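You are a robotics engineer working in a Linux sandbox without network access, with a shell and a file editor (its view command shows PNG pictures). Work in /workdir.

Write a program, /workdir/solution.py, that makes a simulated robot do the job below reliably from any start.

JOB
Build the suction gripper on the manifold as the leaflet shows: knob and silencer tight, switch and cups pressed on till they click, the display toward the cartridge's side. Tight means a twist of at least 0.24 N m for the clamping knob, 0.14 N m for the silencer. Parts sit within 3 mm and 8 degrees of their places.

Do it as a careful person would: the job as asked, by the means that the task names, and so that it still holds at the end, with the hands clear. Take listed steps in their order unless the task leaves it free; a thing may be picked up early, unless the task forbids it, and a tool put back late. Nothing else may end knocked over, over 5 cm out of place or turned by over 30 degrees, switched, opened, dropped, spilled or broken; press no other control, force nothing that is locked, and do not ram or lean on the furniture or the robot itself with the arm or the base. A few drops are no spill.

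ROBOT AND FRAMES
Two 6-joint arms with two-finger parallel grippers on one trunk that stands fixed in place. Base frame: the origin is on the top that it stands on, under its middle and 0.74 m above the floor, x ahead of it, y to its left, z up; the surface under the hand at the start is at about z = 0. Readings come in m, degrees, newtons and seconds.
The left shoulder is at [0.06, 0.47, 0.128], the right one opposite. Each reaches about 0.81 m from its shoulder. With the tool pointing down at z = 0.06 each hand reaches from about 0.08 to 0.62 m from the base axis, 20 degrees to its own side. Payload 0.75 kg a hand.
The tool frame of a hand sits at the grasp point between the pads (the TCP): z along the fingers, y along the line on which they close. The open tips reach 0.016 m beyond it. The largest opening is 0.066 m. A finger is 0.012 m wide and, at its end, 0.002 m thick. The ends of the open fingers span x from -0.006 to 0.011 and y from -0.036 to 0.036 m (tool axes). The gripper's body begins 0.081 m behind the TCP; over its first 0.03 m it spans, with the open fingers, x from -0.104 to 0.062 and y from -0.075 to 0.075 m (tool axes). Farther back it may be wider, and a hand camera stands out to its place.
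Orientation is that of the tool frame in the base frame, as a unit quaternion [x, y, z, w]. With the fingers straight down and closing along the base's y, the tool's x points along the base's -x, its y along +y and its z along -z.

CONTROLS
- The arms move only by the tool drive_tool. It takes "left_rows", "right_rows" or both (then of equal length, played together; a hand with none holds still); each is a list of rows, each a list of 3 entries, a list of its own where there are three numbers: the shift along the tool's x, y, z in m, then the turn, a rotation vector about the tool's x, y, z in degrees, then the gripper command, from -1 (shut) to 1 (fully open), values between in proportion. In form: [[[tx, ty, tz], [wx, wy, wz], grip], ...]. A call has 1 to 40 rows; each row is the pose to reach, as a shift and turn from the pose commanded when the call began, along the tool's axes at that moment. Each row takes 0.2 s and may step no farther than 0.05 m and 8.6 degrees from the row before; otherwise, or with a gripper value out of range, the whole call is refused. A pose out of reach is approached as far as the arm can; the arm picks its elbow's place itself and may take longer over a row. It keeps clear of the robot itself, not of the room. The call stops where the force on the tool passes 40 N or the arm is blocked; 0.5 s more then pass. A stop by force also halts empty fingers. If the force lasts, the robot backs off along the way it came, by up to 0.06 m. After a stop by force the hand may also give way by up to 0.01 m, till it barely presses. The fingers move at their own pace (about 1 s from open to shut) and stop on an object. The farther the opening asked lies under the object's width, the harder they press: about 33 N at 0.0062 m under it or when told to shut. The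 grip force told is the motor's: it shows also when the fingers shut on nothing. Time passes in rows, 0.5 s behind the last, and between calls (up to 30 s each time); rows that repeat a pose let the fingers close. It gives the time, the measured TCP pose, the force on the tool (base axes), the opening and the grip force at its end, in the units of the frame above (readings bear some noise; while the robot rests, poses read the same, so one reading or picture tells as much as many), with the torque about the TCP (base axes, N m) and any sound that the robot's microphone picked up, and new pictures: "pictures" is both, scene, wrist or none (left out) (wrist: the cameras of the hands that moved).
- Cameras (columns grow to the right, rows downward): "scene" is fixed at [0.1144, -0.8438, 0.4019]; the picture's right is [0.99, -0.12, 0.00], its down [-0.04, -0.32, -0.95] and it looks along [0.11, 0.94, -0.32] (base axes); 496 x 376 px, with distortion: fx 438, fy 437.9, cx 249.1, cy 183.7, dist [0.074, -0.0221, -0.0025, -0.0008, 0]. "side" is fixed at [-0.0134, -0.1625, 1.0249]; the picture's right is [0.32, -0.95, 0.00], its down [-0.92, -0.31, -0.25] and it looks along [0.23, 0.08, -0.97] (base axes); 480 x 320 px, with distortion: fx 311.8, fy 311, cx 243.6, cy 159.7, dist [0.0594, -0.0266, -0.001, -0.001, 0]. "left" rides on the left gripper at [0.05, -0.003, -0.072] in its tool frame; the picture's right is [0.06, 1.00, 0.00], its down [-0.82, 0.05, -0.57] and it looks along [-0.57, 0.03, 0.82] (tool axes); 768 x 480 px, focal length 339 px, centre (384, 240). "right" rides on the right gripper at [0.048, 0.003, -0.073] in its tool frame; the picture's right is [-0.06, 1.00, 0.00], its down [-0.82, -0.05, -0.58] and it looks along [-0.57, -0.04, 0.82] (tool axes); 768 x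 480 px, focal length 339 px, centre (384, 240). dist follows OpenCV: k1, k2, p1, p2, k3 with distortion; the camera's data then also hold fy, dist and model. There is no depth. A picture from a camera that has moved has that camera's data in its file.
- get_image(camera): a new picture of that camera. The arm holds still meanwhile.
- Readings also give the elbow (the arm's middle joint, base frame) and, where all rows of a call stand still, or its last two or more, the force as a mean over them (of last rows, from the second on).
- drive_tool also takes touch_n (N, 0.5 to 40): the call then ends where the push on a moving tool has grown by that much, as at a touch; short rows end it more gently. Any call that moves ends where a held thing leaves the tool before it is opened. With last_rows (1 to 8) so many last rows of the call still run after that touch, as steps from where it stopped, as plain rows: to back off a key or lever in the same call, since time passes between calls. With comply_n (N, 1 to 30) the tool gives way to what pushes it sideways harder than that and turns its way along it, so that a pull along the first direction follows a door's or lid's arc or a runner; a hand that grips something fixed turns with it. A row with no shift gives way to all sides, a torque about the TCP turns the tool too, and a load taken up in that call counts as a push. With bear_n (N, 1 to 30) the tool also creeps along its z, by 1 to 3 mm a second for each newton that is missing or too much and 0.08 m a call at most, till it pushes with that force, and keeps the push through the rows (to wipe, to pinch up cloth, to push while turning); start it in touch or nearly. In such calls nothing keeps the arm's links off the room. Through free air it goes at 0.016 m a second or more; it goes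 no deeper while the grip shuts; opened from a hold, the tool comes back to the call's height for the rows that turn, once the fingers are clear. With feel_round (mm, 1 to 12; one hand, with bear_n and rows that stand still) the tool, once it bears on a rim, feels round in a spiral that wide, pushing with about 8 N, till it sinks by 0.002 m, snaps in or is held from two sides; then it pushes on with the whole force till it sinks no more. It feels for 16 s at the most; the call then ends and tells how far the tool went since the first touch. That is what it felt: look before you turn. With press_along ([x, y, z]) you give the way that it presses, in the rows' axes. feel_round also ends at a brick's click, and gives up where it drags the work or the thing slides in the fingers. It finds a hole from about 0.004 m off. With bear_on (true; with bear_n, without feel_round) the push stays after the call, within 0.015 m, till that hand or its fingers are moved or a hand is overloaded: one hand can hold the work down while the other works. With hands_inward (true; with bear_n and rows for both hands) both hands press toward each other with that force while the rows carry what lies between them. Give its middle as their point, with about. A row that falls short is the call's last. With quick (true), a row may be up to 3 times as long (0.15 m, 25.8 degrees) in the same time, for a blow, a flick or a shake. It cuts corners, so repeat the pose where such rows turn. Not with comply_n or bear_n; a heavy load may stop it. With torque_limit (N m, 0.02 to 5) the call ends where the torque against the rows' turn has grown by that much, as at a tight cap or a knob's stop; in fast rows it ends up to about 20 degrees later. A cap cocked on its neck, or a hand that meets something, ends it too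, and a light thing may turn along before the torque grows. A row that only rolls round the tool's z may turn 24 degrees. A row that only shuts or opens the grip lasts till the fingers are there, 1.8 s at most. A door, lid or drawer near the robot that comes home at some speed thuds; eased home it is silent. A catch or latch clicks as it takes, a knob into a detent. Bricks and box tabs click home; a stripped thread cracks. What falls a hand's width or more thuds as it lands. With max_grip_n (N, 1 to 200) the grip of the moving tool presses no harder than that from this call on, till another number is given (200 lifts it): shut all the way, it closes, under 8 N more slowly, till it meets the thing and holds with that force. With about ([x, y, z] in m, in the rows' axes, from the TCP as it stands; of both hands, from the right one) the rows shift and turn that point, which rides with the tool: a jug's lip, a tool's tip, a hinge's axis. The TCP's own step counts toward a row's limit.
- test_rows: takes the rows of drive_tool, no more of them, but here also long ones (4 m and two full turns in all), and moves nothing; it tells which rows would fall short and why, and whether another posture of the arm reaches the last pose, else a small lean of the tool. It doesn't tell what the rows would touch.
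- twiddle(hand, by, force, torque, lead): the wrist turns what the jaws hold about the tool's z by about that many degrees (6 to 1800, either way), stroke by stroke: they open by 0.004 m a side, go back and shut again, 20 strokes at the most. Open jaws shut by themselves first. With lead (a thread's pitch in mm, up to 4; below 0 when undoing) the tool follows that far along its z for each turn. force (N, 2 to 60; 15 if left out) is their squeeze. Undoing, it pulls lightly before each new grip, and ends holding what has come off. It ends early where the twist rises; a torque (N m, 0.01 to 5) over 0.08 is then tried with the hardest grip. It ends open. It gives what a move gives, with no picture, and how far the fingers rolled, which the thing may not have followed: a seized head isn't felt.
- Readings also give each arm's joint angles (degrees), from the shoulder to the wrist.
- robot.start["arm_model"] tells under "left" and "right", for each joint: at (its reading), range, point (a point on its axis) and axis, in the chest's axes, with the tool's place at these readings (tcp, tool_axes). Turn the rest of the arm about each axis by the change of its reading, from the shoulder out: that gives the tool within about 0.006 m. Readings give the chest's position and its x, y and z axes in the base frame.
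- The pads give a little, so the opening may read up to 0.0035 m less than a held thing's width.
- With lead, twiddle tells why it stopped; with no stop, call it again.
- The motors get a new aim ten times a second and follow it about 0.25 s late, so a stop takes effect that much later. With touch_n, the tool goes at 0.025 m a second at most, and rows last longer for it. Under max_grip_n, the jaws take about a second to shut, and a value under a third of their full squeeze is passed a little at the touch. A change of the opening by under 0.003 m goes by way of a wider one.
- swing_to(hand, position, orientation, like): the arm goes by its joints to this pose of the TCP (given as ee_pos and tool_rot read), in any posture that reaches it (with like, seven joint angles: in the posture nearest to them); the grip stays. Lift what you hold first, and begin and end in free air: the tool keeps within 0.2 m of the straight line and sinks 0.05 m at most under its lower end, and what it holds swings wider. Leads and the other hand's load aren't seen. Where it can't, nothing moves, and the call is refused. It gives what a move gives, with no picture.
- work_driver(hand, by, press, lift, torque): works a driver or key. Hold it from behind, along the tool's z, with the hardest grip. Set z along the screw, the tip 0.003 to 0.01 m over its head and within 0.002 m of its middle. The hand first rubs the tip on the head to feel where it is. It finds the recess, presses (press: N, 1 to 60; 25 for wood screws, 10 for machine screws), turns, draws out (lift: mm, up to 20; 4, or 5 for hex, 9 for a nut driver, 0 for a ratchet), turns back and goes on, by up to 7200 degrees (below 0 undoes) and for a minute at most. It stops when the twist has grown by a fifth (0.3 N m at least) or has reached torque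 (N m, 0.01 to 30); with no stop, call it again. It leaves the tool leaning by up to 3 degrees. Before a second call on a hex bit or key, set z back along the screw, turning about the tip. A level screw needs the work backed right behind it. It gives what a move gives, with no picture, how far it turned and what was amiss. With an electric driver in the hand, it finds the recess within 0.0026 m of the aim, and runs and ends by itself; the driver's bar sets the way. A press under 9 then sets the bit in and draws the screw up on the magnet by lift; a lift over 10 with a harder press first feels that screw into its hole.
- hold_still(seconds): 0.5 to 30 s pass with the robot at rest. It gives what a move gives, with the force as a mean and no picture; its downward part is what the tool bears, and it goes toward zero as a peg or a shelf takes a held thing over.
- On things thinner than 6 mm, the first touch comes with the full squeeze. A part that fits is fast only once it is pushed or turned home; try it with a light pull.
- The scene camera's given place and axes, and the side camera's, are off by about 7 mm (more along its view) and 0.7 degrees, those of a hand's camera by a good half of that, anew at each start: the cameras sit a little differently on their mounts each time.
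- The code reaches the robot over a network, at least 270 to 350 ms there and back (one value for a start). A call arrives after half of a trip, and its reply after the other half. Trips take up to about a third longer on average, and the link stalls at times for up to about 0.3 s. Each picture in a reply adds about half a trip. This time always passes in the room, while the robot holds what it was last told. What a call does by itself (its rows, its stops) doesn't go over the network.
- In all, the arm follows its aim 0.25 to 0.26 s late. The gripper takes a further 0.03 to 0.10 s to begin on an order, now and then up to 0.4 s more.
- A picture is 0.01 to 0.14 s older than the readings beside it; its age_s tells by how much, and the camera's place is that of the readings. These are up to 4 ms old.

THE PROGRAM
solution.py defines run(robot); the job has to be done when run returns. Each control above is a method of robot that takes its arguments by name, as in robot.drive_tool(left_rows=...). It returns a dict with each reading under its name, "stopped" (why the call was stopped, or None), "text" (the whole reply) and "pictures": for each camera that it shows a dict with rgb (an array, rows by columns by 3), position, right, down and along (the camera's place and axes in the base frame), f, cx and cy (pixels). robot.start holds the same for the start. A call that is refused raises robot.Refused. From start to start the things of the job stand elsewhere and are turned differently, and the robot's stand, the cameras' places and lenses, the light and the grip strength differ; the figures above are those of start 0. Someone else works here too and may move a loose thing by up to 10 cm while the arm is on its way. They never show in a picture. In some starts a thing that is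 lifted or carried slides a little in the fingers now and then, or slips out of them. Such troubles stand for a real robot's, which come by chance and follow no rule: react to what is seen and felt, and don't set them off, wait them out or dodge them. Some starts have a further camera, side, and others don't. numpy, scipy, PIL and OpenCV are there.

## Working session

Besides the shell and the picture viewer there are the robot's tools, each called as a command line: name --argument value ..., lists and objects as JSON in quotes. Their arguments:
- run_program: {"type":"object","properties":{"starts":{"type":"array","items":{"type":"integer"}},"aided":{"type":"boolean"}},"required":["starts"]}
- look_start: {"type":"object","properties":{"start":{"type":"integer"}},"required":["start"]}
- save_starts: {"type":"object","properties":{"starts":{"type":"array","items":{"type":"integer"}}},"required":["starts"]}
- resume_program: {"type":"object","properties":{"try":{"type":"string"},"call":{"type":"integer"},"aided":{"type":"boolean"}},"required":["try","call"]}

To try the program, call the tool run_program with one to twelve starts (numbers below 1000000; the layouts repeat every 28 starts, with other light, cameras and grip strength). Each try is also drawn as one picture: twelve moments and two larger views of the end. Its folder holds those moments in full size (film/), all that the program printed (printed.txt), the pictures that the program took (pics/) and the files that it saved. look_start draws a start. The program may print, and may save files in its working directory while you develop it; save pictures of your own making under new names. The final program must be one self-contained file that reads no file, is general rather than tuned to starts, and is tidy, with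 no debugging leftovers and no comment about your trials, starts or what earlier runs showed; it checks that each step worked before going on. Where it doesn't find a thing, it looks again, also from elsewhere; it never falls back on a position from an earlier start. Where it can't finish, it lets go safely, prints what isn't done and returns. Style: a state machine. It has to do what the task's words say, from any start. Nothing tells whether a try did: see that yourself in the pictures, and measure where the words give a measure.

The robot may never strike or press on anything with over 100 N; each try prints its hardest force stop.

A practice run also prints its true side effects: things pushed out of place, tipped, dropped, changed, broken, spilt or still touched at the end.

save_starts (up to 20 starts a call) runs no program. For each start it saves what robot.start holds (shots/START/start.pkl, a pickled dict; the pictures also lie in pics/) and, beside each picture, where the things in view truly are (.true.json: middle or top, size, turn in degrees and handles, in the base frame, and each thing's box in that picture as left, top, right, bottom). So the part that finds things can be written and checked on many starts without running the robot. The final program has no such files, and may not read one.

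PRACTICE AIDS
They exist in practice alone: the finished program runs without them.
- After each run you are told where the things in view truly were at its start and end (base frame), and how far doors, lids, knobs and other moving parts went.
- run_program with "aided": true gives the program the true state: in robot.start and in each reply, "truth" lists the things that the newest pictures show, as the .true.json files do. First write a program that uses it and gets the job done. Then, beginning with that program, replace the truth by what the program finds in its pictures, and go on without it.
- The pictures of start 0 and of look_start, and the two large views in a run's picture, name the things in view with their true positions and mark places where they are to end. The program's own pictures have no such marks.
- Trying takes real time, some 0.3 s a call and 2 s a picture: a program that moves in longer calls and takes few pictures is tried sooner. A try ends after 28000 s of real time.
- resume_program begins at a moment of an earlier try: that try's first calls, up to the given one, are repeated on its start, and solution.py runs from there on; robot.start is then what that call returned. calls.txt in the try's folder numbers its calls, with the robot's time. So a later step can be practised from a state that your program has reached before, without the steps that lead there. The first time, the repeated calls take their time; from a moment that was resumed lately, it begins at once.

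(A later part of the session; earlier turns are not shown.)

View /workdir/runs/037_start58/film.png

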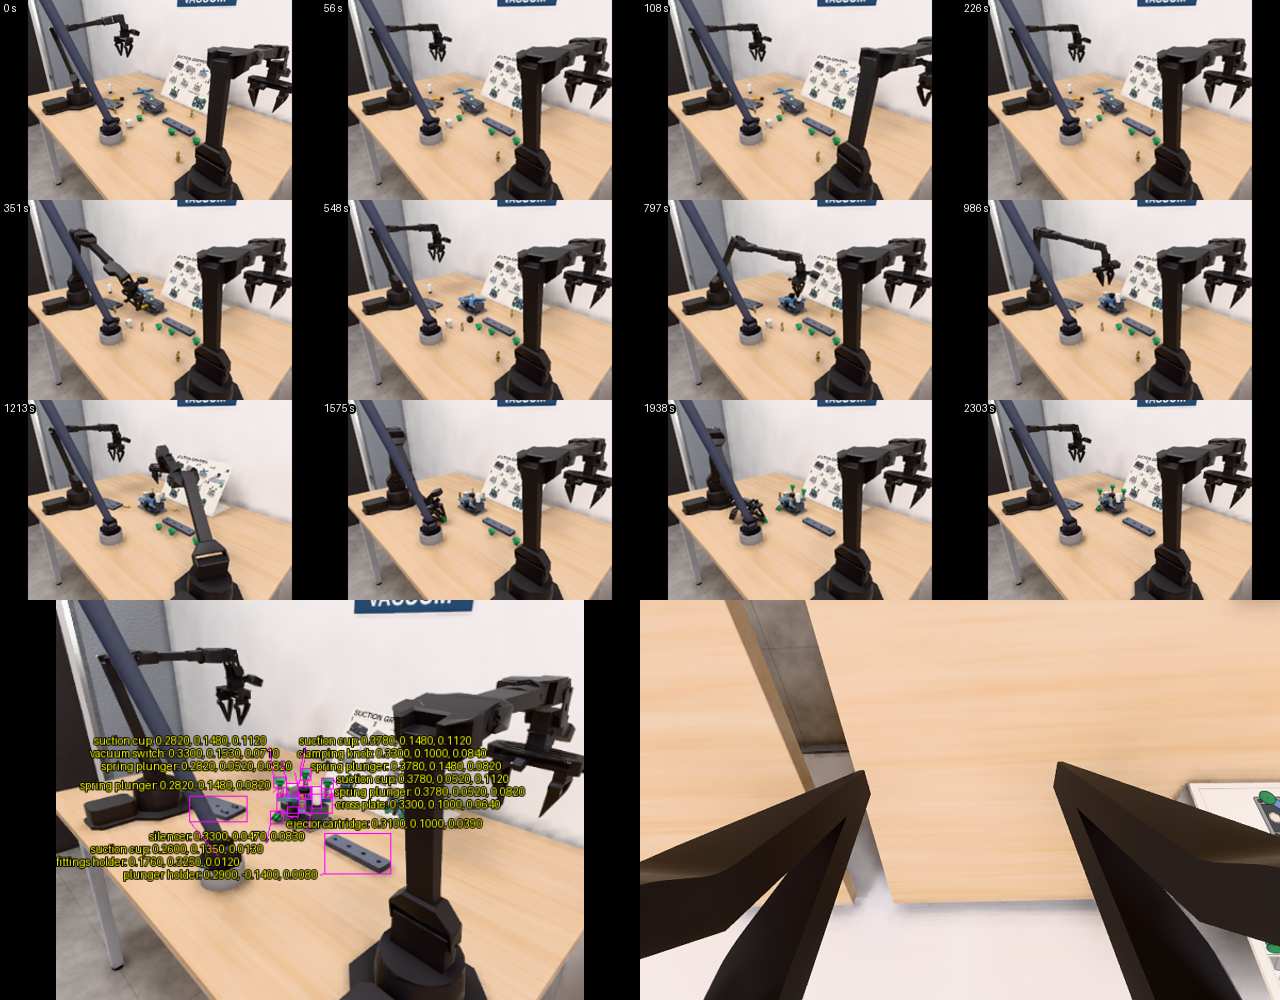

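View /workdir/runs/037_start67/film.png

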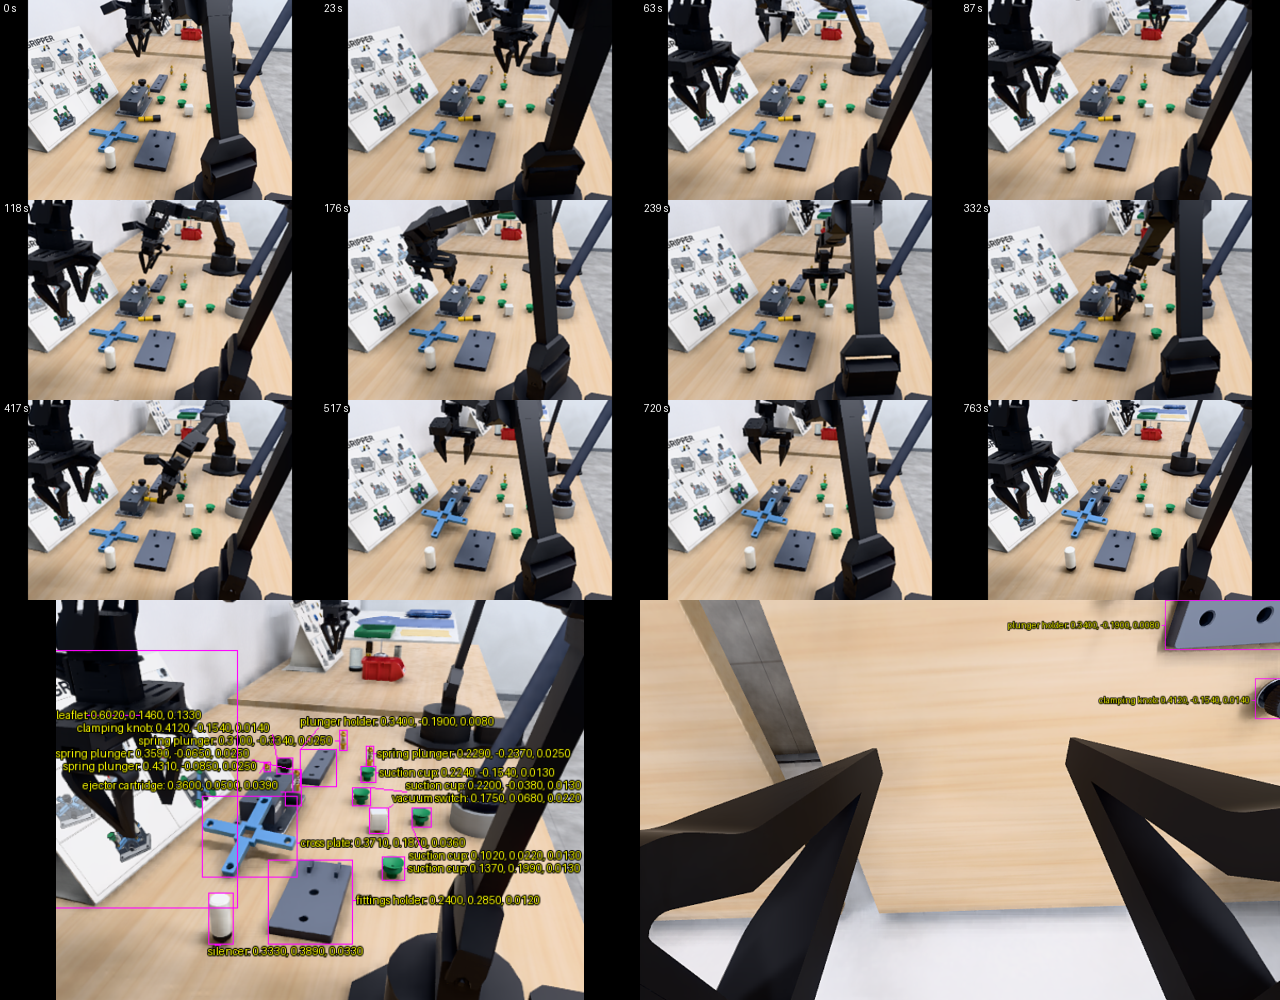

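```bash
cd /workdir && cat src/p6_scene.py
```

```text
# ---------------------------------------------------------------- what stands where

CELL = 2.0
TABLE = (-160, -650, 0) + np.dstack([*np.mgrid[:450, :650] * CELL, np.zeros((450, 650))])


def table_cells(points):
    cells = ((points[..., :2] - TABLE[0, 0, :2]) / CELL + 0.5).astype(np.int32)
    return np.clip(cells, 0, np.array(TABLE.shape[:2], np.int32) - 1)


def table_colour(views):
    ground = TABLE[130:330:4, 100:550:4]
    pixels = [view.sample(view.smooth, ground)[view.sample(np.uint8(view.clear), ground) > 0]
              for view in views]
    return np.float32(np.median(np.concatenate(pixels), 0))


class Thing:
    """A part; seat is the number of the seat that it is mounted on, or None while it is loose."""

    def __init__(self, kind, pose):
        self.kind, self.pose, self.seat = kind, pose, None
        self.side_known = kind is not SWITCH

    @property
    def middle(self):
        return apply(self.pose, self.kind.shape.middle)

    @property
    def is_overturned(self):
        return self.pose[2, 2] < -0.9


class Scene:
    """What is known about the table."""

    def __init__(self, arms):
        self.calibration, self.things, self.failures = Calibration(arms), [], []
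        self.leaflet, self.clutter = np.zeros((2, *TABLE.shape[:2]))
        self.fixtures = [(Shape([cone(0, 110, 52, 52, DARK), cone(0, 400, 30, 30)]), np.eye(4))]
        self.in_reach = np.zeros(TABLE.shape[:2], bool)
        for arm in arms:
            foot = shift(*arm.kinematics.shoulder[:2])
            base = [cone(0, 14, 108, 108, DARK), cone(0, 200, 70, 70, DARK),
                    box((-220, 0), (-108, 108), (0, 14), DARK)]
            self.fixtures.append((Shape(base), foot))
            self.in_reach |= (length(TABLE - foot[:3, 3]) < 700) & (abs(TABLE[..., 1]) < 590)

    @property
    def manifold(self):
        return self.calibration.manifold

    def seat(self, kind, number):
        cross = kind in (PLUNGER, CUP) and self.mounted(CROSS, 0)
        frame = cross.pose @ inverse(CROSS.seats[0]) if cross else self.manifold
        return frame @ kind.seats[number]

    def mounted(self, kind, number):
        return next((t for t in self.things if t.kind is kind and t.seat == number), None)

    def loose(self, kind=None):
        return [t for t in self.things if t.seat is None and kind in (None, t.kind)]

    def open_seats(self):
        return [(kind, number) for kind in KINDS for number in range(len(kind.seats))
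                if not self.mounted(kind, number)]

    def missing(self):
        """The kinds of which fewer parts are known than the build needs."""
        return [kind for kind in KINDS
                if sum(thing.kind is kind for thing in self.things) < len(kind.seats)]

    def solids(self, *without):
        things = [(t.kind.shape, t.pose) for t in self.things if t not in without]
        return things + self.fixtures + ([] if MANIFOLD in without else [(MANIFOLD, self.manifold)])

    def reserved(self):
        """The space that the rest of the build will take up, the cartridge's way in too."""
        solids = [(kind.shape, self.seat(kind, number)) for kind, number in self.open_seats()]
        if not self.mounted(CARTRIDGE, 0):
            solids.append((Shape([box((-150, -32), (-32, 32), (0, 50))]), self.manifold))
        return solids

    def shares(self, views, level, colours, *without):
        """For each cell at a level, the share of the views that show one of the colours there."""
        ground = TABLE + Z_AXIS * level
        votes, total = np.zeros((2, *TABLE.shape[:2]), np.float32)
        for view in views:
            known = view.outline(self.solids(*without), 3)
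            colours_seen = np.maximum(view.colours, known * HIDDEN)
            seen = view.sample(colours_seen, ground, cv2.INTER_NEAREST, HIDDEN)
            weight = (seen != HIDDEN) * (300 / length(ground - view.eye)) ** 4
            votes += weight * np.isin(seen, colours)
            total += weight
        return votes / (total + 0.05)

    def map_borders(self, views):
        """Maps the table's edge behind the robot, and the leaflet behind the manifold."""
        covered = np.uint8(self.shares(views, 0, range(WOOD)) > 0.6)
        floor, leaflet = (cv2.morphologyEx(covered * side, cv2.MORPH_OPEN, np.ones((21, 51)))
                          for side in (TABLE[..., 0] < 0, TABLE[..., 0] > self.manifold[0, 3] + 60))
        self.in_reach &= cv2.dilate(floor, disc(5)) == 0
        self.leaflet = np.minimum(np.cumsum(np.maximum.accumulate(leaflet), 0) * CELL * 1.9, 270)
        if leaflet.any():
            hull = TABLE[tuple(cv2.convexHull(np.argwhere(leaflet).astype(np.int32))[:, 0].T)]
            self.fixtures.append((Shape([Piece(np.r_[hull, hull + Z_AXIS], WHITE)]), np.eye(4)))

    def map_clutter(self, views):
        """Maps the holders, and whatever else is low and no known part."""
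        covered = self.shares(views, 14, range(WOOD)) > 0.6
        self.clutter = cv2.morphologyEx(np.uint8(covered), cv2.MORPH_OPEN, disc(4)) * 17.0

    def search(self, views, floor=0.0):
        """Looks in some views for the parts that are missing, on the table or on the manifold."""
        for colour in sorted({kind.shape.colours[0] for kind in self.missing()}):
            kinds = [kind for kind in self.missing() if kind.shape.colours[0] == colour]
            finds = []
            for spot in self.spots(views, colour, min(kind.shape.radius for kind in kinds), floor):
                if len(near := self.nearest_views(views, spot + Z_AXIS * 15)) > 1:
                    things = [self.examine(kind, spot, near) for kind in kinds]
                    finds += [(rating, thing, near) for thing in things
                              if (rating := self.sight(thing, near, 4))]
            for _, thing, near in sorted(finds, key=lambda find: -find[0]):
                say('  find', thing.kind.name, _, thing.middle)  #dbg
                is_new = all(length(thing.middle - known.middle) > 12 for known in self.things)
                if is_new and thing.kind in self.missing() and self.sight(thing, near, 4):
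                    self.things.append(self.best_rest(thing.kind, thing.pose, near, floor))

    def spots(self, views, colour, radius, floor):
        """The places on a floor where the views agree most on a small patch of a colour."""
        levels = (18, 40, 62) if colour == WHITE and not floor else (floor + 10,)
        bearers = (MANIFOLD, self.mounted(CARTRIDGE, 0), self.mounted(CROSS, 0)) if floor else ()
        shares = np.mean([self.shares(views, level, [colour], *bearers) for level in levels], 0)
        patch, around = (cv2.GaussianBlur(shares, (0, 0), radius / CELL / n) for n in (4, 1))
        area = length(TABLE - self.manifold[:3, 3]) < 85 if floor else self.in_reach
        cells = peaks((patch - around) * area * (self.leaflet < 10), 0.04, 9)
        return TABLE[tuple(cells[:12].T)] + Z_AXIS * floor

    def search_seat(self, views):
        """Looks whether a missing part has stayed on the seat that it was meant for."""
        kind, number = self.open_seats()[0]
        if kind in self.missing():
            seat = self.seat(kind, number)
            near = self.nearest_views(views, apply(seat, kind.pinch + Z_AXIS * 10))
            fits = [self.fit(Thing(kind, seat @ shift(z=height)), near)
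                    for height in range(1, kind.depth + 1, 3)]
            fit = max(fits, key=lambda fit: fit.quality)
            say('seat search', kind.name, fit.quality, fit.count, near and Match(near, kind.shape, [fit.pose], 2).merit)  #dbg
            if (fit.quality > 0.48 and fit.count > 50
                    and Match(near, kind.shape, [fit.pose], 2).merit > 0):
                self.things.append(Thing(kind, fit.pose))

    def nearest_views(self, views, point):
        solids = self.solids()
        near = sorted([view for view in views if length(view.eye - point) < 600],
                      key=lambda view: length(view.eye - point))
        points = point + np.r_[heading(np.arange(4) * 90) * 12, [Z_AXIS * 12]]
        return list(itertools.islice((v for v in near if v.sees(points, solids).sum() > 2), 4))

    def examine(self, kind, spot, views):
        """The best guess at a part that rests in any way near a spot, maybe on a low thing."""
        match = Match(views[:3], kind.shape, shift(*spot) @ kind.lies, 24, self.solids())
        poses = [shift(z=lift) @ match.pose for lift in (0, 7, 15)]
        return Thing(kind, Match(views, kind.shape, poses, 10, self.solids()).pose)

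    def best_rest(self, kind, pose, views, floor):
        """Weighs the ways in which a found part may rest, on a floor or on a low thing."""
        thing = Thing(kind, pose)
        spot, rated = shift(*thing.middle[:2], floor), [(self.sight(thing, views, 4) - 0.25, thing)]
        for number, rest in enumerate(kind.rests[:4]):
            lies = kind.lies[length(kind.lies[:, 2] - rest[2]) < 0.01]
            end_for_end = lies[:, :2, 2] @ pose[:2, 2] < -1e-6
            for group in filter(len, (lies[~end_for_end], lies[end_for_end])):
                match = Match(views[:3], kind.shape, spot @ group, 32, self.solids())
                for lift in (0, 7, 15):
                    thing = Thing(kind, shift(z=lift) @ match.pose)
                    rating = self.sight(thing, views, 8) - lift / 80 - 0.08 * (number > 0)
                    if rating > 1.55:
                        return thing
                    rated.append((rating, thing))
        return max(rated, key=lambda pair: pair[0])[1]

    def fit(self, thing, views):
        return Fit(views, thing.kind.shape, thing.pose, shift(*thing.middle),
                   (2, 2, 2, 0.3, 0.3, 1), self.solids(thing))

    def sight(self, thing, views, reach):
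        """Corrects a loose thing's pose by some views; tells how well they show it, if at all."""
        shape, others = thing.kind.shape, self.solids(thing)
        upright = abs(thing.pose[2, 2]) > 0.97
        yaws = [0] if upright and thing.kind.is_round else [0, -6, 6]
        poses = [turned_about(thing.pose, thing.middle, Z_AXIS * yaw) for yaw in yaws]
        match = Match(views, shape, poses, reach, others)
        plain = match.merit > (0.45 if shape.colours[0] in (WHITE, DARK) else 0.25)
        guesses = [match.pose] if plain else []
        if len(views) == 1 or not plain:
            guesses.append(thing.pose)
        tilt = 0.3 if len(views) == 1 or upright and thing.kind is not CROSS else 3
        fit = max((Fit(views, shape, pose, shift(*apply(pose, shape.middle)),
                       (3, 3, 1.5, tilt, tilt, max(yaws) + 0.1), others, (6, 4, 3, 2))
                   for pose in guesses), key=lambda fit: fit.quality)
        len(views) == 1 and say('sight', thing.kind.name, match.merit, fit.quality, fit.count, apply(match.pose, shape.middle) - thing.middle, fit.twist)  #dbg
        len(views) == 1 and note('view', tag='sight', things=[(thing.kind.name, fit.pose)])  #dbg
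        sharp = fit.quality > 0.55 and fit.count > 40 * len(views)
        if not (sharp or plain and fit.quality > (0.4 if len(views) == 1 else 0.25)):
            return 0
        thing.pose = fit.pose
        return max(match.merit, 0) + fit.quality

    def find_display(self, switch, views):
        """Turns the switch's pose so that the display lies on the face that shows green."""
        ys, zs = np.meshgrid(np.arange(-7, 8), [28, 30, 32, 34, 14, 16, 18, 20])
        evidence = np.array([0.0, -0.3, 0.0, -0.3])
        for quarter, view in itertools.product(range(4), views):
            pose = switch.pose @ turn(z=90 * quarter)
            patch = apply(pose, np.dstack([0 * ys - 13.8 + quarter % 2 * 2, ys, zs]))
            facing = unit(patch[0, 7] - view.eye) @ pose[:3, 0]
            if facing > 0.15 and view.sees(patch.reshape(-1, 3), self.solids(switch)).all():
                green = np.log(view.sample(view.smooth, patch) + 12.0) @ (-1, 2, -1)
                contrast = (green[:4].mean() - green[4:].mean()) / 0.09 - 1
                evidence[quarter] += facing * np.clip(contrast, -1, 2)
        switch.pose = switch.pose @ turn(z=90 * evidence.argmax())
        switch.side_known = evidence.max() > np.sort(evidence)[-2] + 0.28
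        say('display', evidence)  #dbg

    def see_seat(self, kind, number, view):
        """Where a view shows a seat, going by the manifold or by the part that bears it."""
        bearer = (self.mounted(PLUNGER, number) if kind is CUP else
                  self.mounted(CROSS, 0) if kind in (KNOB, PLUNGER) else None)
        shape, pose = (bearer.kind.shape, bearer.pose) if bearer else (MANIFOLD, self.manifold)
        seat, others = self.seat(kind, number), self.solids(bearer or MANIFOLD)
        mouth = shift(*apply(seat, Z_AXIS * kind.depth))
        offsets = [np.zeros(3), *heading(np.arange(4) * 90) * 2]
        fits = [Fit([view], shape, shift(*offset) @ pose, mouth, (2, 2, 0.5, 0.3, 0.3, 1), others,
                    (8, 5, 3, 2)) for offset in offsets]
        fit = max(fits, key=lambda fit: fit.quality - length((fit.pose - pose)[:3, 3]) / 40)
        say('base', fit.quality, fit.count, to_twist(inverse(mouth) @ fit.pose @ inverse(pose) @ mouth), np.array([f.quality for f in fits]))  #dbg
        note('view', tag='base', things=[(bearer.kind.name if bearer else 'manifold', fit.pose)])  #dbg
        return fit.pose @ inverse(pose) @ seat if fit.quality > 0.45 else seat

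    def see_cross(self, view):
        """Notes how far the cross plate has turned within its play on the boss."""
        cross = self.mounted(CROSS, 0)
        fit = Fit([view], CROSS.shape, cross.pose, cross.pose, (2, 2, 1, 0.3, 0.3, 3),
                  self.solids(cross), (10, 8, 5, 3, 2))
        say('cross', fit.quality, fit.count, fit.twist)  #dbg
        if fit.quality > 0.6 and fit.count > 60:
            cross.pose = cross.pose @ turn(z=fit.twist[5])

    def seat_shows(self, thing, view):
        """Whether a view shows a mounted part where it belongs; None if it cannot tell."""
        fit = self.fit(thing, [view])
        say('in seat', thing.kind.name, fit.quality, fit.count, fit.twist)  #dbg
        note('view', tag='check', things=[(thing.kind.name, fit.pose)])  #dbg
        return None if fit.count < 25 else bool(fit.quality > 0.48 and length(fit.twist[:3]) < 4.5)
```

```bash
cd /workdir && sed -n 1,242p src/p2_shapes.py; cat dev/rp.py
```

```text
# ---------------------------------------------------------------- shapes

GREEN, BLUE, WHITE, YELLOW, DARK, GREY, WOOD, HIDDEN = range(8)


class Piece:
    """A convex piece of a shape, in one colour."""

    def __init__(self, corners, colour=GREY):
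        self.corners = np.array(corners, float)
        self.colour = colour
        self.planes = np.unique(ConvexHull(self.corners).equations.round(5), axis=0)
        self.middle = (self.corners.min(0) + self.corners.max(0)) / 2

    def hides(self, eye, points, margin):
        """Which of the points the piece, grown by the margin, hides from the eye."""
        at_eye = self.planes[:, :3] @ eye + self.planes[:, 3] - margin
        rate = (points - eye) @ self.planes[:, :3].T + 1e-9
        cut = -at_eye / rate
        enters = np.where(rate < 0, cut, 0.0).max(1)
        leaves = np.where(rate > 0, cut, 1.0).min(1)
        return np.maximum(enters, 0.0) < np.minimum(leaves, 1.0)


def box(x, y, z, colour=GREY, pose=np.eye(4)):
    return Piece(apply(pose, list(itertools.product(x, y, z))), colour)


def cone(z0, z1, r0, r1, colour=GREY, pose=np.eye(4)):
    ring = heading(np.arange(16) * 22.5)
    return Piece(apply(pose, np.r_[ring * r0 + Z_AXIS * z0, ring * r1 + Z_AXIS * z1]), colour)


def line_edges(a, b, step=3.0, sense=0):
    """Edge samples: rows of point, tangent and sense (1: brighter outside, -1: darker, 0: any)."""
    a, b = np.array(a, float), np.array(b, float)
    count = max(1, round(length(b - a) / step))
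    share = (np.arange(count)[:, None] + 0.7) / (count + 0.4)
    return np.c_[a + (b - a) * share, np.tile(np.r_[unit(b - a), sense], (count, 1))]


def loop_edges(corners, step=3.0, sense=0):
    pairs = zip(corners, np.roll(corners, -1, 0))
    return np.concatenate([line_edges(a, b, step, sense) for a, b in pairs])


def rectangle_edges(x, y, z, step=3.0, sense=0):
    corners = [(x[0], y[0], z), (x[1], y[0], z), (x[1], y[1], z), (x[0], y[1], z)]
    return loop_edges(corners, step, sense)


def ring_edges(radius, z, step=2.0, sense=0):
    count = round(2 * np.pi * radius / step)
    angles = np.arange(count) * 360 / count
    return np.c_[heading(angles) * radius + Z_AXIS * z, heading(angles + 90), [sense] * count]


def moved_edges(pose, edges):
    return np.c_[apply(pose, edges[:, :3]), edges[:, 3:6] @ pose[:3, :3].T, edges[:, 6]]


class Shape:
    """Convex pieces, the edges that show in pictures, and turned sections around z."""

    def __init__(self, pieces=(), edges=(), sections=()):
        self.sections = sections
        self.pieces = list(pieces) + [cone(*section) for section in sections]
        self.edges = np.concatenate([np.zeros((0, 7)), *edges])
        self.corners = np.concatenate([piece.corners for piece in self.pieces])
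        self.middle = (self.corners.min(0) + self.corners.max(0)) / 2
        self.radius = length(self.corners - self.middle).max()
        self.colours = sorted({piece.colour for piece in self.pieces})

    def hides(self, eye, points, margin):
        return np.any([piece.hides(eye, points, margin) for piece in self.pieces], 0)

    def edges_from(self, eye):
        """The edges and the outlines of the turned sections that can be seen from the eye."""
        edges = [self.edges]
        for z0, z1, r0, r1, colour in self.sections:
            cosine = (r0 + (r1 - r0) * (eye[2] - z0) / (z1 - z0)) / (length(eye[:2]) + 1e-9)
            if abs(cosine) < 1 and colour != GREY:
                for sign in (1, -1):
                    out = heading(bearing(eye) + sign * np.degrees(np.arccos(cosine)))
                    edges.append(line_edges(out * r0 + Z_AXIS * z0, out * r1 + Z_AXIS * z1, 2.5))
        edges = np.concatenate(edges)
        return edges[~self.hides(eye, edges[:, :3], -0.15)]


def manifold_shape():
    """Origin on the table under the stud; the cartridge's bore opens toward -x."""
    front = shift(x=-32) @ turn(z=-90) @ turn(x=90)
    pieces = [box((-32, 32), (-70, 70), (20, TOP), DARK), box((-50, 50), (-78, 78), (0, 9)),
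              box((-10, 10), (-10, 10), (TOP, TOP + 7.7), pose=turn(z=45)),
              cone(TOP + 7.7, TOP + 19, 4.5, 4.5)]
    edges = [rectangle_edges((-32, 32), (-70, 70), TOP), ring_edges(4.5, TOP + 19, 3),
             moved_edges(turn(z=45), rectangle_edges((-10.15, 10.15), (-10.15, 10.15),
                                                     TOP + 7.7, sense=-1)),
             moved_edges(shift(y=PORT), ring_edges(5.65, TOP, sense=1)),
             moved_edges(shift(y=-PORT), ring_edges(6.65, TOP, sense=1))]
    for span in ((-66.3, -33.9), (33.9, 66.3)):
        edges.append(moved_edges(front, rectangle_edges(span, (TOP - 16.85, TOP - 7.05), 0, 3, -1)))
    return Shape(pieces, edges)


def cross_shape():
    pieces, edges = [], [rectangle_edges((-11.5, 11.5), (-11.5, 11.5), 12)]
    for quarter in range(4):
        pose = turn(z=90 * quarter)
        pieces += [box((18, 79), (-10, 10), (0, 11.3), BLUE, pose),
                   box((11.5, 18), (-18, 18), (0, 11.3), BLUE, pose)]
        arm = [moved_edges(shift(x=HOLE), ring_edges(5.2, 11.2, sense=1))]
        for z in (0.1, 11.3):
            arm.append(line_edges((79, -7, z), (79, 7, z)))
            for sign in (1, -1):
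                arm += [line_edges((20, 10 * sign, z), (76, 10 * sign, z), 4),
                        line_edges((18, 11 * sign, z), (18, 17 * sign, z))]
        edges.append(moved_edges(pose, np.concatenate(arm)))
    return Shape(pieces, edges)


def switch_shape():
    """The display faces -x."""
    x, y, z = (-13.6, 13.6), (-11.6, 11.6), (10.2, 43)
    edges = [rectangle_edges(x, y, level, 2.5) for level in z] + [ring_edges(5, 0.7)]
    edges += [line_edges((a, b, z[0]), (a, b, z[1]), 2.5) for a in x for b in y]
    return Shape([box(x, y, z, WHITE)], edges, [(0, z[0], 5, 5, YELLOW)])


def turned_shape(sections, rims):
    return Shape(edges=[ring_edges(*rim) for rim in rims], sections=sections)


def finger_shape(sign):
    """A finger in the tool frame, for an opening of zero."""
    blade = [(8, 0, 16.2), (8, 1.8, 16.2), (-1.6, 0, 16), (-1.6, 1.8, 16), (19.5, 5.3, -38),
             (19, 26, -38), (-21, 5.3, -38), (-21, 24, -38)]
    root = itertools.product((-30, 26.5), (5.3, 28), (-39, -81))
    return Shape([Piece(np.array(list(corners)) * (1, sign, 1), DARK) for corners in (blade, root)])


TOP, PORT, HOLE, BORE = 58.0, 53.0, 68.0, 39.3
MANIFOLD = manifold_shape()
FINGERS = {sign: finger_shape(sign) for sign in (1, -1)}


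# ---------------------------------------------------------------- parts


class Kind:
    """A kind of part. Its origin is the middle of the end that goes in first; z leads out.

    seats:  where such parts belong, in the manifold's frame
    depth:  how far a part travels from the first touch to its seat
    pinch:  the point that the fingers take between them
    sides:  from which headings the hand may take it, with the width there
    spins:  the turns about z that make no difference
    rests:  the tilts and rolls in which it can rest on the table, the usual one first
    lean:   the pitch of the hand against the part that suits best
    swing:  the largest such pitch
    insets: how far the fingertips may reach past the pinch
    spares: holds that only serve to move it: how far below the pinch, the width, the least pitch
    """

    def __init__(self, name, shape, seats, depth, pinch, sides, rests, spins=range(0, 360, 15),
                 lean=10.0, swing=180.0, insets=(8, 4, 1.5), spares=(), force=0.0, torque=0.0,
                 clicks=False):
        self.name, self.shape, self.seats, self.depth = name, shape, seats, depth
        self.force, self.torque, self.clicks = force, torque, clicks
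        self.pinch = np.array(pinch, float)
        self.spins = np.array([turn(z=spin) for spin in spins])
        self.is_round = len(spins) > 4
        self.rests = [self.resting(*rest) for rest in rests]
        self.lies = np.array([turn(z=yaw) @ rest for rest in self.rests[:4]
                              for yaw in range(0, 360, 15)
                              if abs(rest[2, 2]) < 0.9 or yaw < min(180, 360 / len(spins))])
        pitches = np.arange(-swing, swing + 1, 7.5)
        holds = [(yaw, pitch, 0, width) for yaw, width in sides.items() for pitch in pitches]
        holds += [(0, pitch, drop, width) for drop, width, least in spares
                  for pitch in pitches[abs(pitches) >= least]]
        grasps = [(*hold, inset) for hold in holds for inset in insets]
        middle = shift(x=0 if torque else -2, z=-16)
        self.grasps = np.array([shift(z=-drop) @ tool_pose(pinch, yaw, pitch) @ middle
                                @ shift(z=inset) for yaw, pitch, drop, _, inset in grasps])
        yaws, self.pitches, drops, self.widths, insets = np.array(grasps).T
        self.grasp_costs = (8 - insets) / 8 + (insets < 4) + (drops > 0)
        self.mount_costs = ((self.pitches - lean) / 25) ** 2 + (yaws != 0) * 0.5
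        if torque:
            self.mount_costs = np.select([self.pitches == 0, self.pitches == 7.5], [0, 8], np.inf)
        self.mount_costs[(insets < 0) | (drops > 0)] = np.inf

    def resting(self, tilt, roll=0.0):
        pose = turn(y=tilt) @ turn(z=roll) @ shift(*-self.shape.middle)
        return shift(z=-apply(pose, self.shape.corners)[:, 2].min()) @ pose


HOLES = [shift(*heading(angle) * HOLE + Z_AXIS * (TOP + 12)) for angle in (45, -45, 135, -135)]
CARTRIDGE = Kind(
    "cartridge",
    turned_shape([(0, 1.6, 6.2, 8.1, YELLOW), (1.6, 50, 8.1, 8.1, YELLOW),
                  (50, 74.4, 11, 11, DARK), (74.4, 76, 11, 9.5, DARK)],
                 [(6.2, 0), (11, 50), (9.5, 76)]),
    [shift(18, 0, BORE) @ turn(y=-90)], depth=50, pinch=(0, 0, 63), sides={0: 22},
    rests=[(86.6,), (180,)], lean=-65, spares=[(28, 16, 60)], force=12)
CROSS = Kind(
    "cross plate", cross_shape(), [shift(z=TOP) @ turn(z=45)], depth=8, pinch=(31, 0, 7.5),
    sides={0: 20}, rests=[(0,)], spins=range(0, 360, 90), lean=15, swing=30, insets=(8, 4))
KNOB = Kind(
    "knob",
    turned_shape([(0, 1.8, 14.1, 14.1, GREY), (1.8, 15, 10, 10, DARK), (15, 28, 17.6, 17.6, DARK)],
                 [(14.1, 1.8), (17.6, 15), (17.2, 28), (5.3, 28)]),
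    [shift(z=TOP + 12)], depth=7, pinch=(0, 0, 16), sides={0: 36},
    rests=[(0,), (90,), (78,), (180,)], torque=0.24)
SILENCER = Kind(
    "silencer",
    turned_shape([(0, 8, 5.6, 5.6, DARK), (8, 16, 12, 12, DARK), (16, 63.5, 12.5, 12.5, WHITE),
                  (63.5, 66, 12.5, 10, WHITE)],
                 [(5.6, 0.5), (12, 8), (12.5, 16), (12.5, 63.5), (10, 66)]),
    [shift(0, -PORT, TOP - 8)], depth=8, pinch=(0, 0, 46), sides={0: 25},
    rests=[(0,), (90,), (180,)], torque=0.14)
SWITCH = Kind(
    "switch", switch_shape(), [shift(0, PORT, TOP - 9)], depth=9, pinch=(0, 0, 27),
    sides={0: 24, 90: 28, 180: 24, 270: 28}, spins=[0],
    rests=[(0,), (90,), (90, 90), (180,), (90, 180), (90, 270)], insets=(8, 4, -4),
    force=22, clicks=True)
PLUNGER = Kind(
    "plunger",
    turned_shape([(0, 11.8, 5, 5, YELLOW), (11.8, 15.9, 8.5, 8.5, YELLOW),
                  (15.9, 36.3, 6.8, 6.8, GREY), (36.3, 40.6, 6.8, 6.8, YELLOW),
                  (40.6, 47.2, 4.1, 4.1, YELLOW), (47.2, 48.5, 4.1, 2.8, YELLOW)],
                 [(5, 0.7), (8.5, 11.8), (8.5, 15.9), (6.8, 36.3), (6.8, 40.6), (4.1, 47.2),
                  (2.8, 48.5)]),
    [hole @ shift(z=-12) for hole in HOLES], depth=11, pinch=(0, 0, 33), sides={0: 14},
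    rests=[(0,), (93,)], force=8)
CUP = Kind(
    "cup",
    turned_shape([(0, 10.4, 8.15, 8.15, GREEN), (10.4, 13, 8.15, 14.8, GREEN),
                  (13, 14.9, 14.8, 14.8, GREEN), (14.9, 19.3, 14.8, 10.4, GREEN),
                  (19.3, 25.3, 10.4, 17.1, GREEN)], [(8.15, 0), (14.8, 13), (17.1, 25.3)]),
    [hole @ shift(z=29) for hole in HOLES], depth=9, pinch=(0, 0, 19), sides={0: 33},
    rests=[(0,), (61,), (180,)], spares=[(11, 30, 110)], force=22, clicks=True)
KINDS = [CARTRIDGE, CROSS, KNOB, SILENCER, SWITCH, PLUNGER, CUP]
"""offline replay helpers"""
from common import *
import sol as S
from sol import *
class FakeRobot:
    def __init__(s,st): s.start=st
def views_of(run):
    L=log(run); st=L[0][3]; arms={s:Arm(FakeRobot(st),s) for s in MIRROR}; V=[]
    for n,name,kw,r in L[1:]:
        if 'left_ee_pos' in r:
            for a in arms.values(): a.read(r)
        for c,p in r['pictures'].items():
            if c in arms:
                rgb(p); v=View(arms[c],p); v.n=n; V.append(v)
    return L,arms,V
def notes(run):
    import os
    if not os.path.exists(run): run=sorted(glob.glob(f'/workdir/runs/{run}*'))[-1]
    f=open(run+'/notes.pkl','rb'); out=[]
    while True:
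        try: out.append(pickle.load(f))
        except Exception: break
    return out
def load(run):
    L,arms,V=views_of(run); N=notes(run); tags={n:kw['tag'] for n,k,kw in N if k=='view'}
    c=[kw for n,k,kw in N if k=='cal'][-1]
    for a,x,m in zip(arms.values(),c['cal'],c['mount']): a.kinematics.calibration=x.copy(); a.mount=m
    for v in V: v.place(); v.tag=tags.get(v.n)
    return L,arms,V,shift(*c['place'][:2])@turn(z=c['place'][2])
def things(L,word,n=0):
    for i in list(range(n,-1,-1)):
        if L[i][3].get('truth'): return [t for t in L[i][3]['truth'] if word in t['name'] and ('holder' in word or 'holder' not in t['name'])]
def upright(v,c,size,px,up=Z_AXIS):
    "virtual camera looking at c with 'up' up; size in mm at c"
    d=unit(c-v.eye); r=unit(np.cross(d,up)); u=np.cross(r,d); g=(np.arange(px)-(px-1)/2)*size/px
    P=c+r*g[None,:,None]-u*g[:,None,None]
    im=v.sample(v.rgb,P,cv2.INTER_CUBIC)
    def proj(X):
        ray=X-v.eye; q=v.eye+ray*(length(c-v.eye)/(ray@d))[...,None]-c
        return np.stack([q@r,-q@u],-1)*px/size+(px-1)/2
    return im,proj
def dots(im,P,col=(255,0,0)):
    for p in P.reshape(-1,2):
        x,y=int(round(p[0])),int(round(p[1]))
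        if 0<=x<im.shape[1] and 0<=y<im.shape[0]: im[y,x]=col
def label(im,t): cv2.putText(im,t,(3,13),0,0.42,(255,0,0),1); return im
def sheet(run,ns,size=None,px=380,cols=4,name='a.png'):
    "pictures of calls ns with the noted fits drawn in"
    L,arms,V,M=load(run); N=notes(run); ims=[]; SH={k.name:k.shape for k in KINDS}; SH['manifold']=MANIFOLD
    for v in V:
        if v.n not in ns: continue
        T=[t for n,k,kw in N if n==v.n and k=='view' for t in kw.get('things',[])]
        x0,y0,w,h=size or (0,0,768,480); z=px/w; im=cv2.resize(v.rgb[y0:y0+h,x0:x0+w],None,fx=z,fy=z,interpolation=cv2.INTER_CUBIC if z>1 else cv2.INTER_AREA)
        for (nm,pose),col in zip(T,[(255,0,0),(0,255,255)]*20):
            e=SH[nm].edges_from(apply(inverse(pose),v.eye)); P=apply(pose,e[:,:3]); P=(v.project(P[v.sees(P)])-(x0,y0)+.5)*z-.5
            for d in ((0,0),(1,0),(0,1),(1,1)): dots(im,P+d-.5,col)
        ims.append(label(im,str(v.n)))
    if name: save(name,grid(ims,cols))
    return ims
PAL=np.array([(0,200,0),(40,100,255),(255,255,255),(255,240,0),(0,0,0),(110,110,130),(190,150,110),(120,0,120)],np.uint8)
_load=load
import functools
@functools.lru_cache(2)
def load(run):
    L,arms,V,M=_load(run)
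    for a in arms.values(): a.wood=table_colour([v for v in V[:40] if v.arm is a and v.tag in('survey','calib')])
    return L,arms,V,M
def colours(run,ns,size=None,px=380):
    x0,y0,w,h=size or (0,0,768,480)
    return [cv2.resize(PAL[v.colours][y0:y0+h,x0:x0+w],None,fx=px/w,fy=px/w,interpolation=cv2.INTER_AREA) for v in load(run)[2] if v.n in ns]
def job_at(run,n):
    st=[kw for m,k,kw in notes(run) if k=='state' and m<=n][-1]; return thaw(st['job'])
```

```bash
cd /workdir && cp -r src snap/src037 && cat dev/ed.py && cat src/p5_arm.py && grep -n -A14 "DROP cross" runs/037_start67/dbg.txt | cut -c1-200
```

```text
def sub(f,a,b,n=1):
    f='/workdir/src/'+f if '/' not in f else f
    s=open(f).read(); assert a in s,(f,a); open(f,'w').write(s.replace(a,b) if n==0 else s.replace(a,b,n))
def between(f,a,b,new):
    "replace from the start of a up to the start of b (None: end of file)"
    f='/workdir/src/'+f if '/' not in f else f
    s=open(f).read(); i=s.index(a); j=len(s) if b is None else s.index(b,i+1); open(f,'w').write(s[:i]+new+s[j:])
# ---------------------------------------------------------------- arm motion


class Setback(Exception):
    """A step did not work out."""


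class Arm:
    """Drives one arm. The true pose comes from the readings; commands allow for soft joints.

    A joint sags under its load and sticks within a band of friction. For each joint, pull
    tells where in that band its command lies, from -1 to 1.
    """

    SOFTNESS = np.array([0.14, 0.155, 0.12, 0.6, 0.55, 0.6])
    STICKING = np.array([0.15, 0.15, 0.1, 0.17, 0.24, 0.2])
    STEERING = ([4], [0], [2], [0, 4], [2, 4], [0, 2], [0, 2, 4], [1], [0, 1], [1, 4], [0, 1, 4],
                [0, 1, 2])

    def __init__(self, robot, side):
        self.robot, self.side = robot, side
        shoulder = np.add(robot.start["arm_model"][side]["point"][1], robot.start["chest position"])
        self.kinematics = Kinematics(side, np.round(shoulder * 1000))
        self.mount, self.wood, self.heard = None, None, ""
        self.read(robot.start)
        self.gap = self.opening
        self.guess_command()

    def read(self, reply):
        side = self.side
        self.heard += reply["text"]
        self.read_pose = shift(*np.array(reply[side + "_ee_pos"]) * 1000)
        self.read_pose[:3, :3] = Rotation.from_quat(reply[side + "_tool_rot"]).as_matrix()
        self.opening = reply[side + "_opening"] * 1000
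        self.force = np.array(reply[side + "_wrist_force"])  #dbg
        self.twist = -np.dot(reply[side + "_wrist_torque"], self.read_pose[:3, 2])
        joints = np.delete(reply[side + "_joint angles"], 2)
        rows = self.kinematics.levers(joints, np.zeros(3))
        miss = self.read_pose[:3, 3] - self.kinematics.forward(joints)[:3, 3]
        self.joints = joints + np.linalg.solve(rows @ rows.T + 10 * np.eye(6), rows @ miss)
        self.pose = self.kinematics.correction(self.joints) @ self.read_pose

    def friction(self, joints):
        """Each joint's sag, and half the width of its band of friction."""
        load = self.kinematics.gravity(joints)
        return self.SOFTNESS * load, self.STICKING + 0.092 * abs(load)

    def drive(self, commands, **options):
        """Sends commands, given as joint angles, as the rows of one call."""
        rows, back = [], inverse(self.kinematics.forward(self.command))
        for command in commands:
            twist = to_twist(back @ self.kinematics.forward(command))
            rows.append([(twist[:3] / 1000).tolist(), twist[3:].tolist(),
                         float(np.clip(2 * self.gap / OPEN - 1, -1, 1))])
        reply = self.robot.drive_tool(**{self.side + "_rows": rows}, **options)
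        self.read(reply)
        moved = np.any(np.array(commands) != self.command)
        for command in commands:
            band = self.friction(command)[1]
            self.pull = np.clip(self.pull + wrap(command - self.command) / band, -1, 1)
            self.command = command
        note('drive', side=self.side, command=self.command, known=self.command_known, pose=self.pose, joints=self.joints, pull=self.pull)  #dbg
        if reply["stopped"] or "out of reach" in reply["text"]:
            self.guess_command()
            if moved:
                raise Setback(reply["stopped"] or f"the {self.side} arm fell short of a pose")
        return reply

    def guess_command(self):
        """After the robot has changed its aim by itself, takes it to be where the tool is."""
        self.command = self.kinematics.solve(self.read_pose) - self.friction(self.joints)[0]
        self.pull, self.command_known = np.zeros(6), False

    def set_command(self):
        """In free air, gives the arm an absolute aim, from which later rows count."""
        command = self.commands_for([self.kinematics.within_reach(self.pose)])[0]
        pose = self.kinematics.forward(command)
        self.read(self.robot.swing_to(
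            hand=self.side, position=(pose[:3, 3] / 1000).tolist(),
            orientation=Rotation.from_matrix(pose[:3, :3]).as_quat().tolist(),
            like=np.insert(self.joints, 2, 0).tolist()))
        self.command, self.command_known = command, True

    def commands_for(self, poses):
        """The commands that make the tool truly pass through the given poses."""
        last, pull, commands = self.joints, self.pull, []
        for pose in poses:
            joints = self.kinematics.readings_for(pose)
            sag, band = self.friction(joints)
            pull = np.clip(pull + (joints - last) / 0.08, -1, 1)
            commands.append(joints - sag + pull * band)
            last = joints
        return commands

    def follow(self, poses, pace=40.0):
        """Moves the tool through true poses, by at most pace mm a row, easing in and out."""
        keys = [self.kinematics.forward(key) for key in [self.command, *self.commands_for(poses)]]
        steps = [to_twist(inverse(a) @ b) for a, b in zip(keys, keys[1:])]
        spans = [max(length(step[:3]) / pace, length(step[3:]) / 8, 1e-6) for step in steps]
        marks = np.r_[0, np.cumsum(spans)]
        speeds = np.r_[0.5, np.ones(int(marks[-1])), 0.4, 0.1]
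        rows = []
        for mark in np.cumsum(speeds) / speeds.sum() * marks[-1]:
            index = min(np.searchsorted(marks, mark) - 1, len(steps) - 1)
            share = (mark - marks[index]) / spans[index]
            rows.append(self.kinematics.solve(keys[index] @ from_twist(steps[index] * share)))
        for first in range(0, len(rows), 21):
            self.drive(rows[first:first + 21])

    def line(self, start, end):
        """Poses along a straight line, with the tool set as at its end wherever the arm can."""
        count = int(length(end[:3, 3] - start) / 15) + 1
        offsets = np.linspace(start - end[:3, 3], 0, count + 1)[1:]
        return [self.kinematics.within_reach(shift(*offset) @ end) for offset in offsets]

    def glide(self, pose, pace=15.0):
        self.follow(self.line(self.pose[:3, 3], pose), pace)

    def travel(self, pose):
        """Goes up, across at a height that clears everything, and down to the pose."""
        def raised(low):
            return shift(z=max(0, CLEAR - low[2, 3])) @ low

        way = self.line(self.pose[:3, 3], raised(self.pose))
        if not self.command_known:
            self.follow(way, 25)
            self.set_command()
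            way = [self.kinematics.within_reach(self.pose)]
        way += self.kinematics.sweep(way[-1], self.kinematics.within_reach(raised(pose)))
        self.follow(way + self.line(way[-1][:3, 3], pose))

    def step_for(self, move, point):
        """The change of the waist's, shoulder's and wrist's commands that moves a tool point."""
        chosen, step = [0, 1, 4], np.zeros(6)
        levers = self.kinematics.levers(self.joints, point)
        step[chosen] = np.linalg.solve(levers[chosen].T, move)
        slack = (np.sign(step) - self.pull) * self.friction(self.joints)[1]
        return np.where(abs(step) * length(levers) > 0.7, step + slack, 0)

    def steer(self, point, target, tolerance, tries=10, until=lambda: False):
        """Brings a point of the tool to a target, within a tolerance along each base axis.

        It moves the fewest and smoothest joints that will do, and notes by how much each one's
        command has to lead for it to move either way. That lead is capped, so a hand that has
        met something does not go on to press hard.
        """
        sag, band = self.friction(self.joints)
        lead, most = self.command - self.joints, 1.7 * band + 0.25
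        idle = np.clip(-sag, lead - band, lead + band)
        leads = lead + (np.array([[-1], [1]]) - self.pull) * band * 0.62
        for attempt in range(tries):
            miss = target - apply(self.pose, point)
            scale = np.multiply(tolerance, 1 + 0.12 * attempt)
            say('  steer', miss, self.pull[:5])  #dbg
            if length(miss / scale) < 1 or until():
                break
            levers = self.kinematics.levers(self.joints, point) / scale
            for chosen in self.STEERING:
                step = np.linalg.lstsq(levers[chosen].T, miss / scale)[0]
                if length(miss / scale - step @ levers[chosen]) < 0.65 and abs(step).max() < 1.3:
                    break
            before, command, ways = self.joints, self.command.copy(), np.sign(step)
            used = (step > 0).astype(int), chosen
            command[chosen] = before[chosen] + leads[used] + step * min(0.85, 8 / length(miss))
            self.ramp(command - self.command, 1)
            gain, lead = (self.joints - before)[chosen] * ways, (self.command - self.joints)[chosen]
            stuck = gain < 0.04
            self.pull[chosen] = np.where(stuck, self.pull[chosen], ways)
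            leads[used] = lead + stuck * ways * band[chosen] * 0.12
            idle[chosen] = np.where(gain < -0.25, lead, idle[chosen])
            leads = np.clip(leads, idle - most, idle + most)
        return target - apply(self.pose, point)

    def relax(self, force=np.zeros(3)):
        """Aims the joints at the middle of their friction, so a shaken hand stays in its place."""
        command = self.joints - self.friction(self.joints)[0] + self.strain_for(force, np.zeros(3))
        self.ramp(command - self.command, 2)
        self.pull = np.zeros(6)

    def strain_for(self, force, point):
        """The change of the commands that makes a point of the tool push with a force."""
        torque = np.degrees(self.kinematics.levers(self.joints, point) @ force) / 1000
        return torque * (self.SOFTNESS + np.r_[0, self.kinematics.calibration[6:10], 0])

    def ramp(self, change, rows):
        self.drive([self.command + change * share for share in np.linspace(0, 1, rows + 1)[1:]])

    @property
    def rolled(self):
        return self.kinematics.sign * self.command[5]

    def roll(self, angle, step, **options):
        """Rolls the wrist clockwise by an angle; tells whether the call was stopped."""
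        rows = [[[0, 0, 0], [0, 0, float(part)], float(2 * self.gap / OPEN - 1)]
                for part in np.linspace(0, angle, int(abs(angle) / step) + 2)[1:]]
        reply = self.robot.drive_tool(**{self.side + "_rows": rows}, **options)
        self.read(reply)
        self.command = np.r_[self.command[:5], self.command[5] + self.kinematics.sign * angle]
        if reply["stopped"]:
            self.guess_command()
        say('  roll', angle, self.kinematics.sign * self.joints[5], self.pose[:3, 3], 'T', self.twist, 'F', self.force, self.opening)  #dbg
        return bool(reply["stopped"])

    def grip(self, gap, **options):
        self.gap = gap
        self.drive([self.command] * 2, **options)

    def look(self):
        return View(self, self.drive([self.command], pictures="wrist")["pictures"][self.side])
171:[230 487s] DROP cross plate [394.11 159.83 188.93]
172-[230 487s] SETBACK test drop of the cross plate
173-[230 487s] STATE recover cross plate
174-[233 492s] STATE look_near cross plate
175-[242 514s]   find cross plate 0.72 [368.95 186.74  22.19]
176-[242 514s] THINGS cup(138,198,14|0) cup(224,-155,13|0) cup(102,22,14|0) cup(221,-38,14|0) swi(175,70,21|0) sil(333,388,34|0) plu(360,-65,24|0) plu(431,-85,25|0) plu(230,-237,26|0) plu(311,-334,25|
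177-[242 514s] STATE choose cross plate
178-[242 514s] PLAN cross plate left seat 0 cost 1.93 [ 7.5  11.    0.62  1.31] from [369.19 188.3   22.89] to [377.08  49.89  58.  ]
179-[242 514s] STATE reach cross plate
180-[247 527s] sight cross plate 0.69 0.37 178 [ 0.   -5.32  0.  ] [ 0.43  1.22  2.31  0.01  0.03 -0.1 ]
181-[247 527s] SETBACK the cross plate is not where it was
182-[247 527s] STATE recover cross plate
183-[250 531s] STATE look_near cross plate
184-[258 550s]   find cross plate 0.67 [367.27 185.5   23.01]
185-[258 550s] THINGS cup(138,198,14|0) cup(224,-155,13|0) cup(102,22,14|0) cup(221,-38,14|0) swi(175,70,21|0) sil(333,388,34|0) plu(360,-65,24|0) plu(431,-85,25|0) plu(230,-237,26|0) plu(311,-334,25|
```

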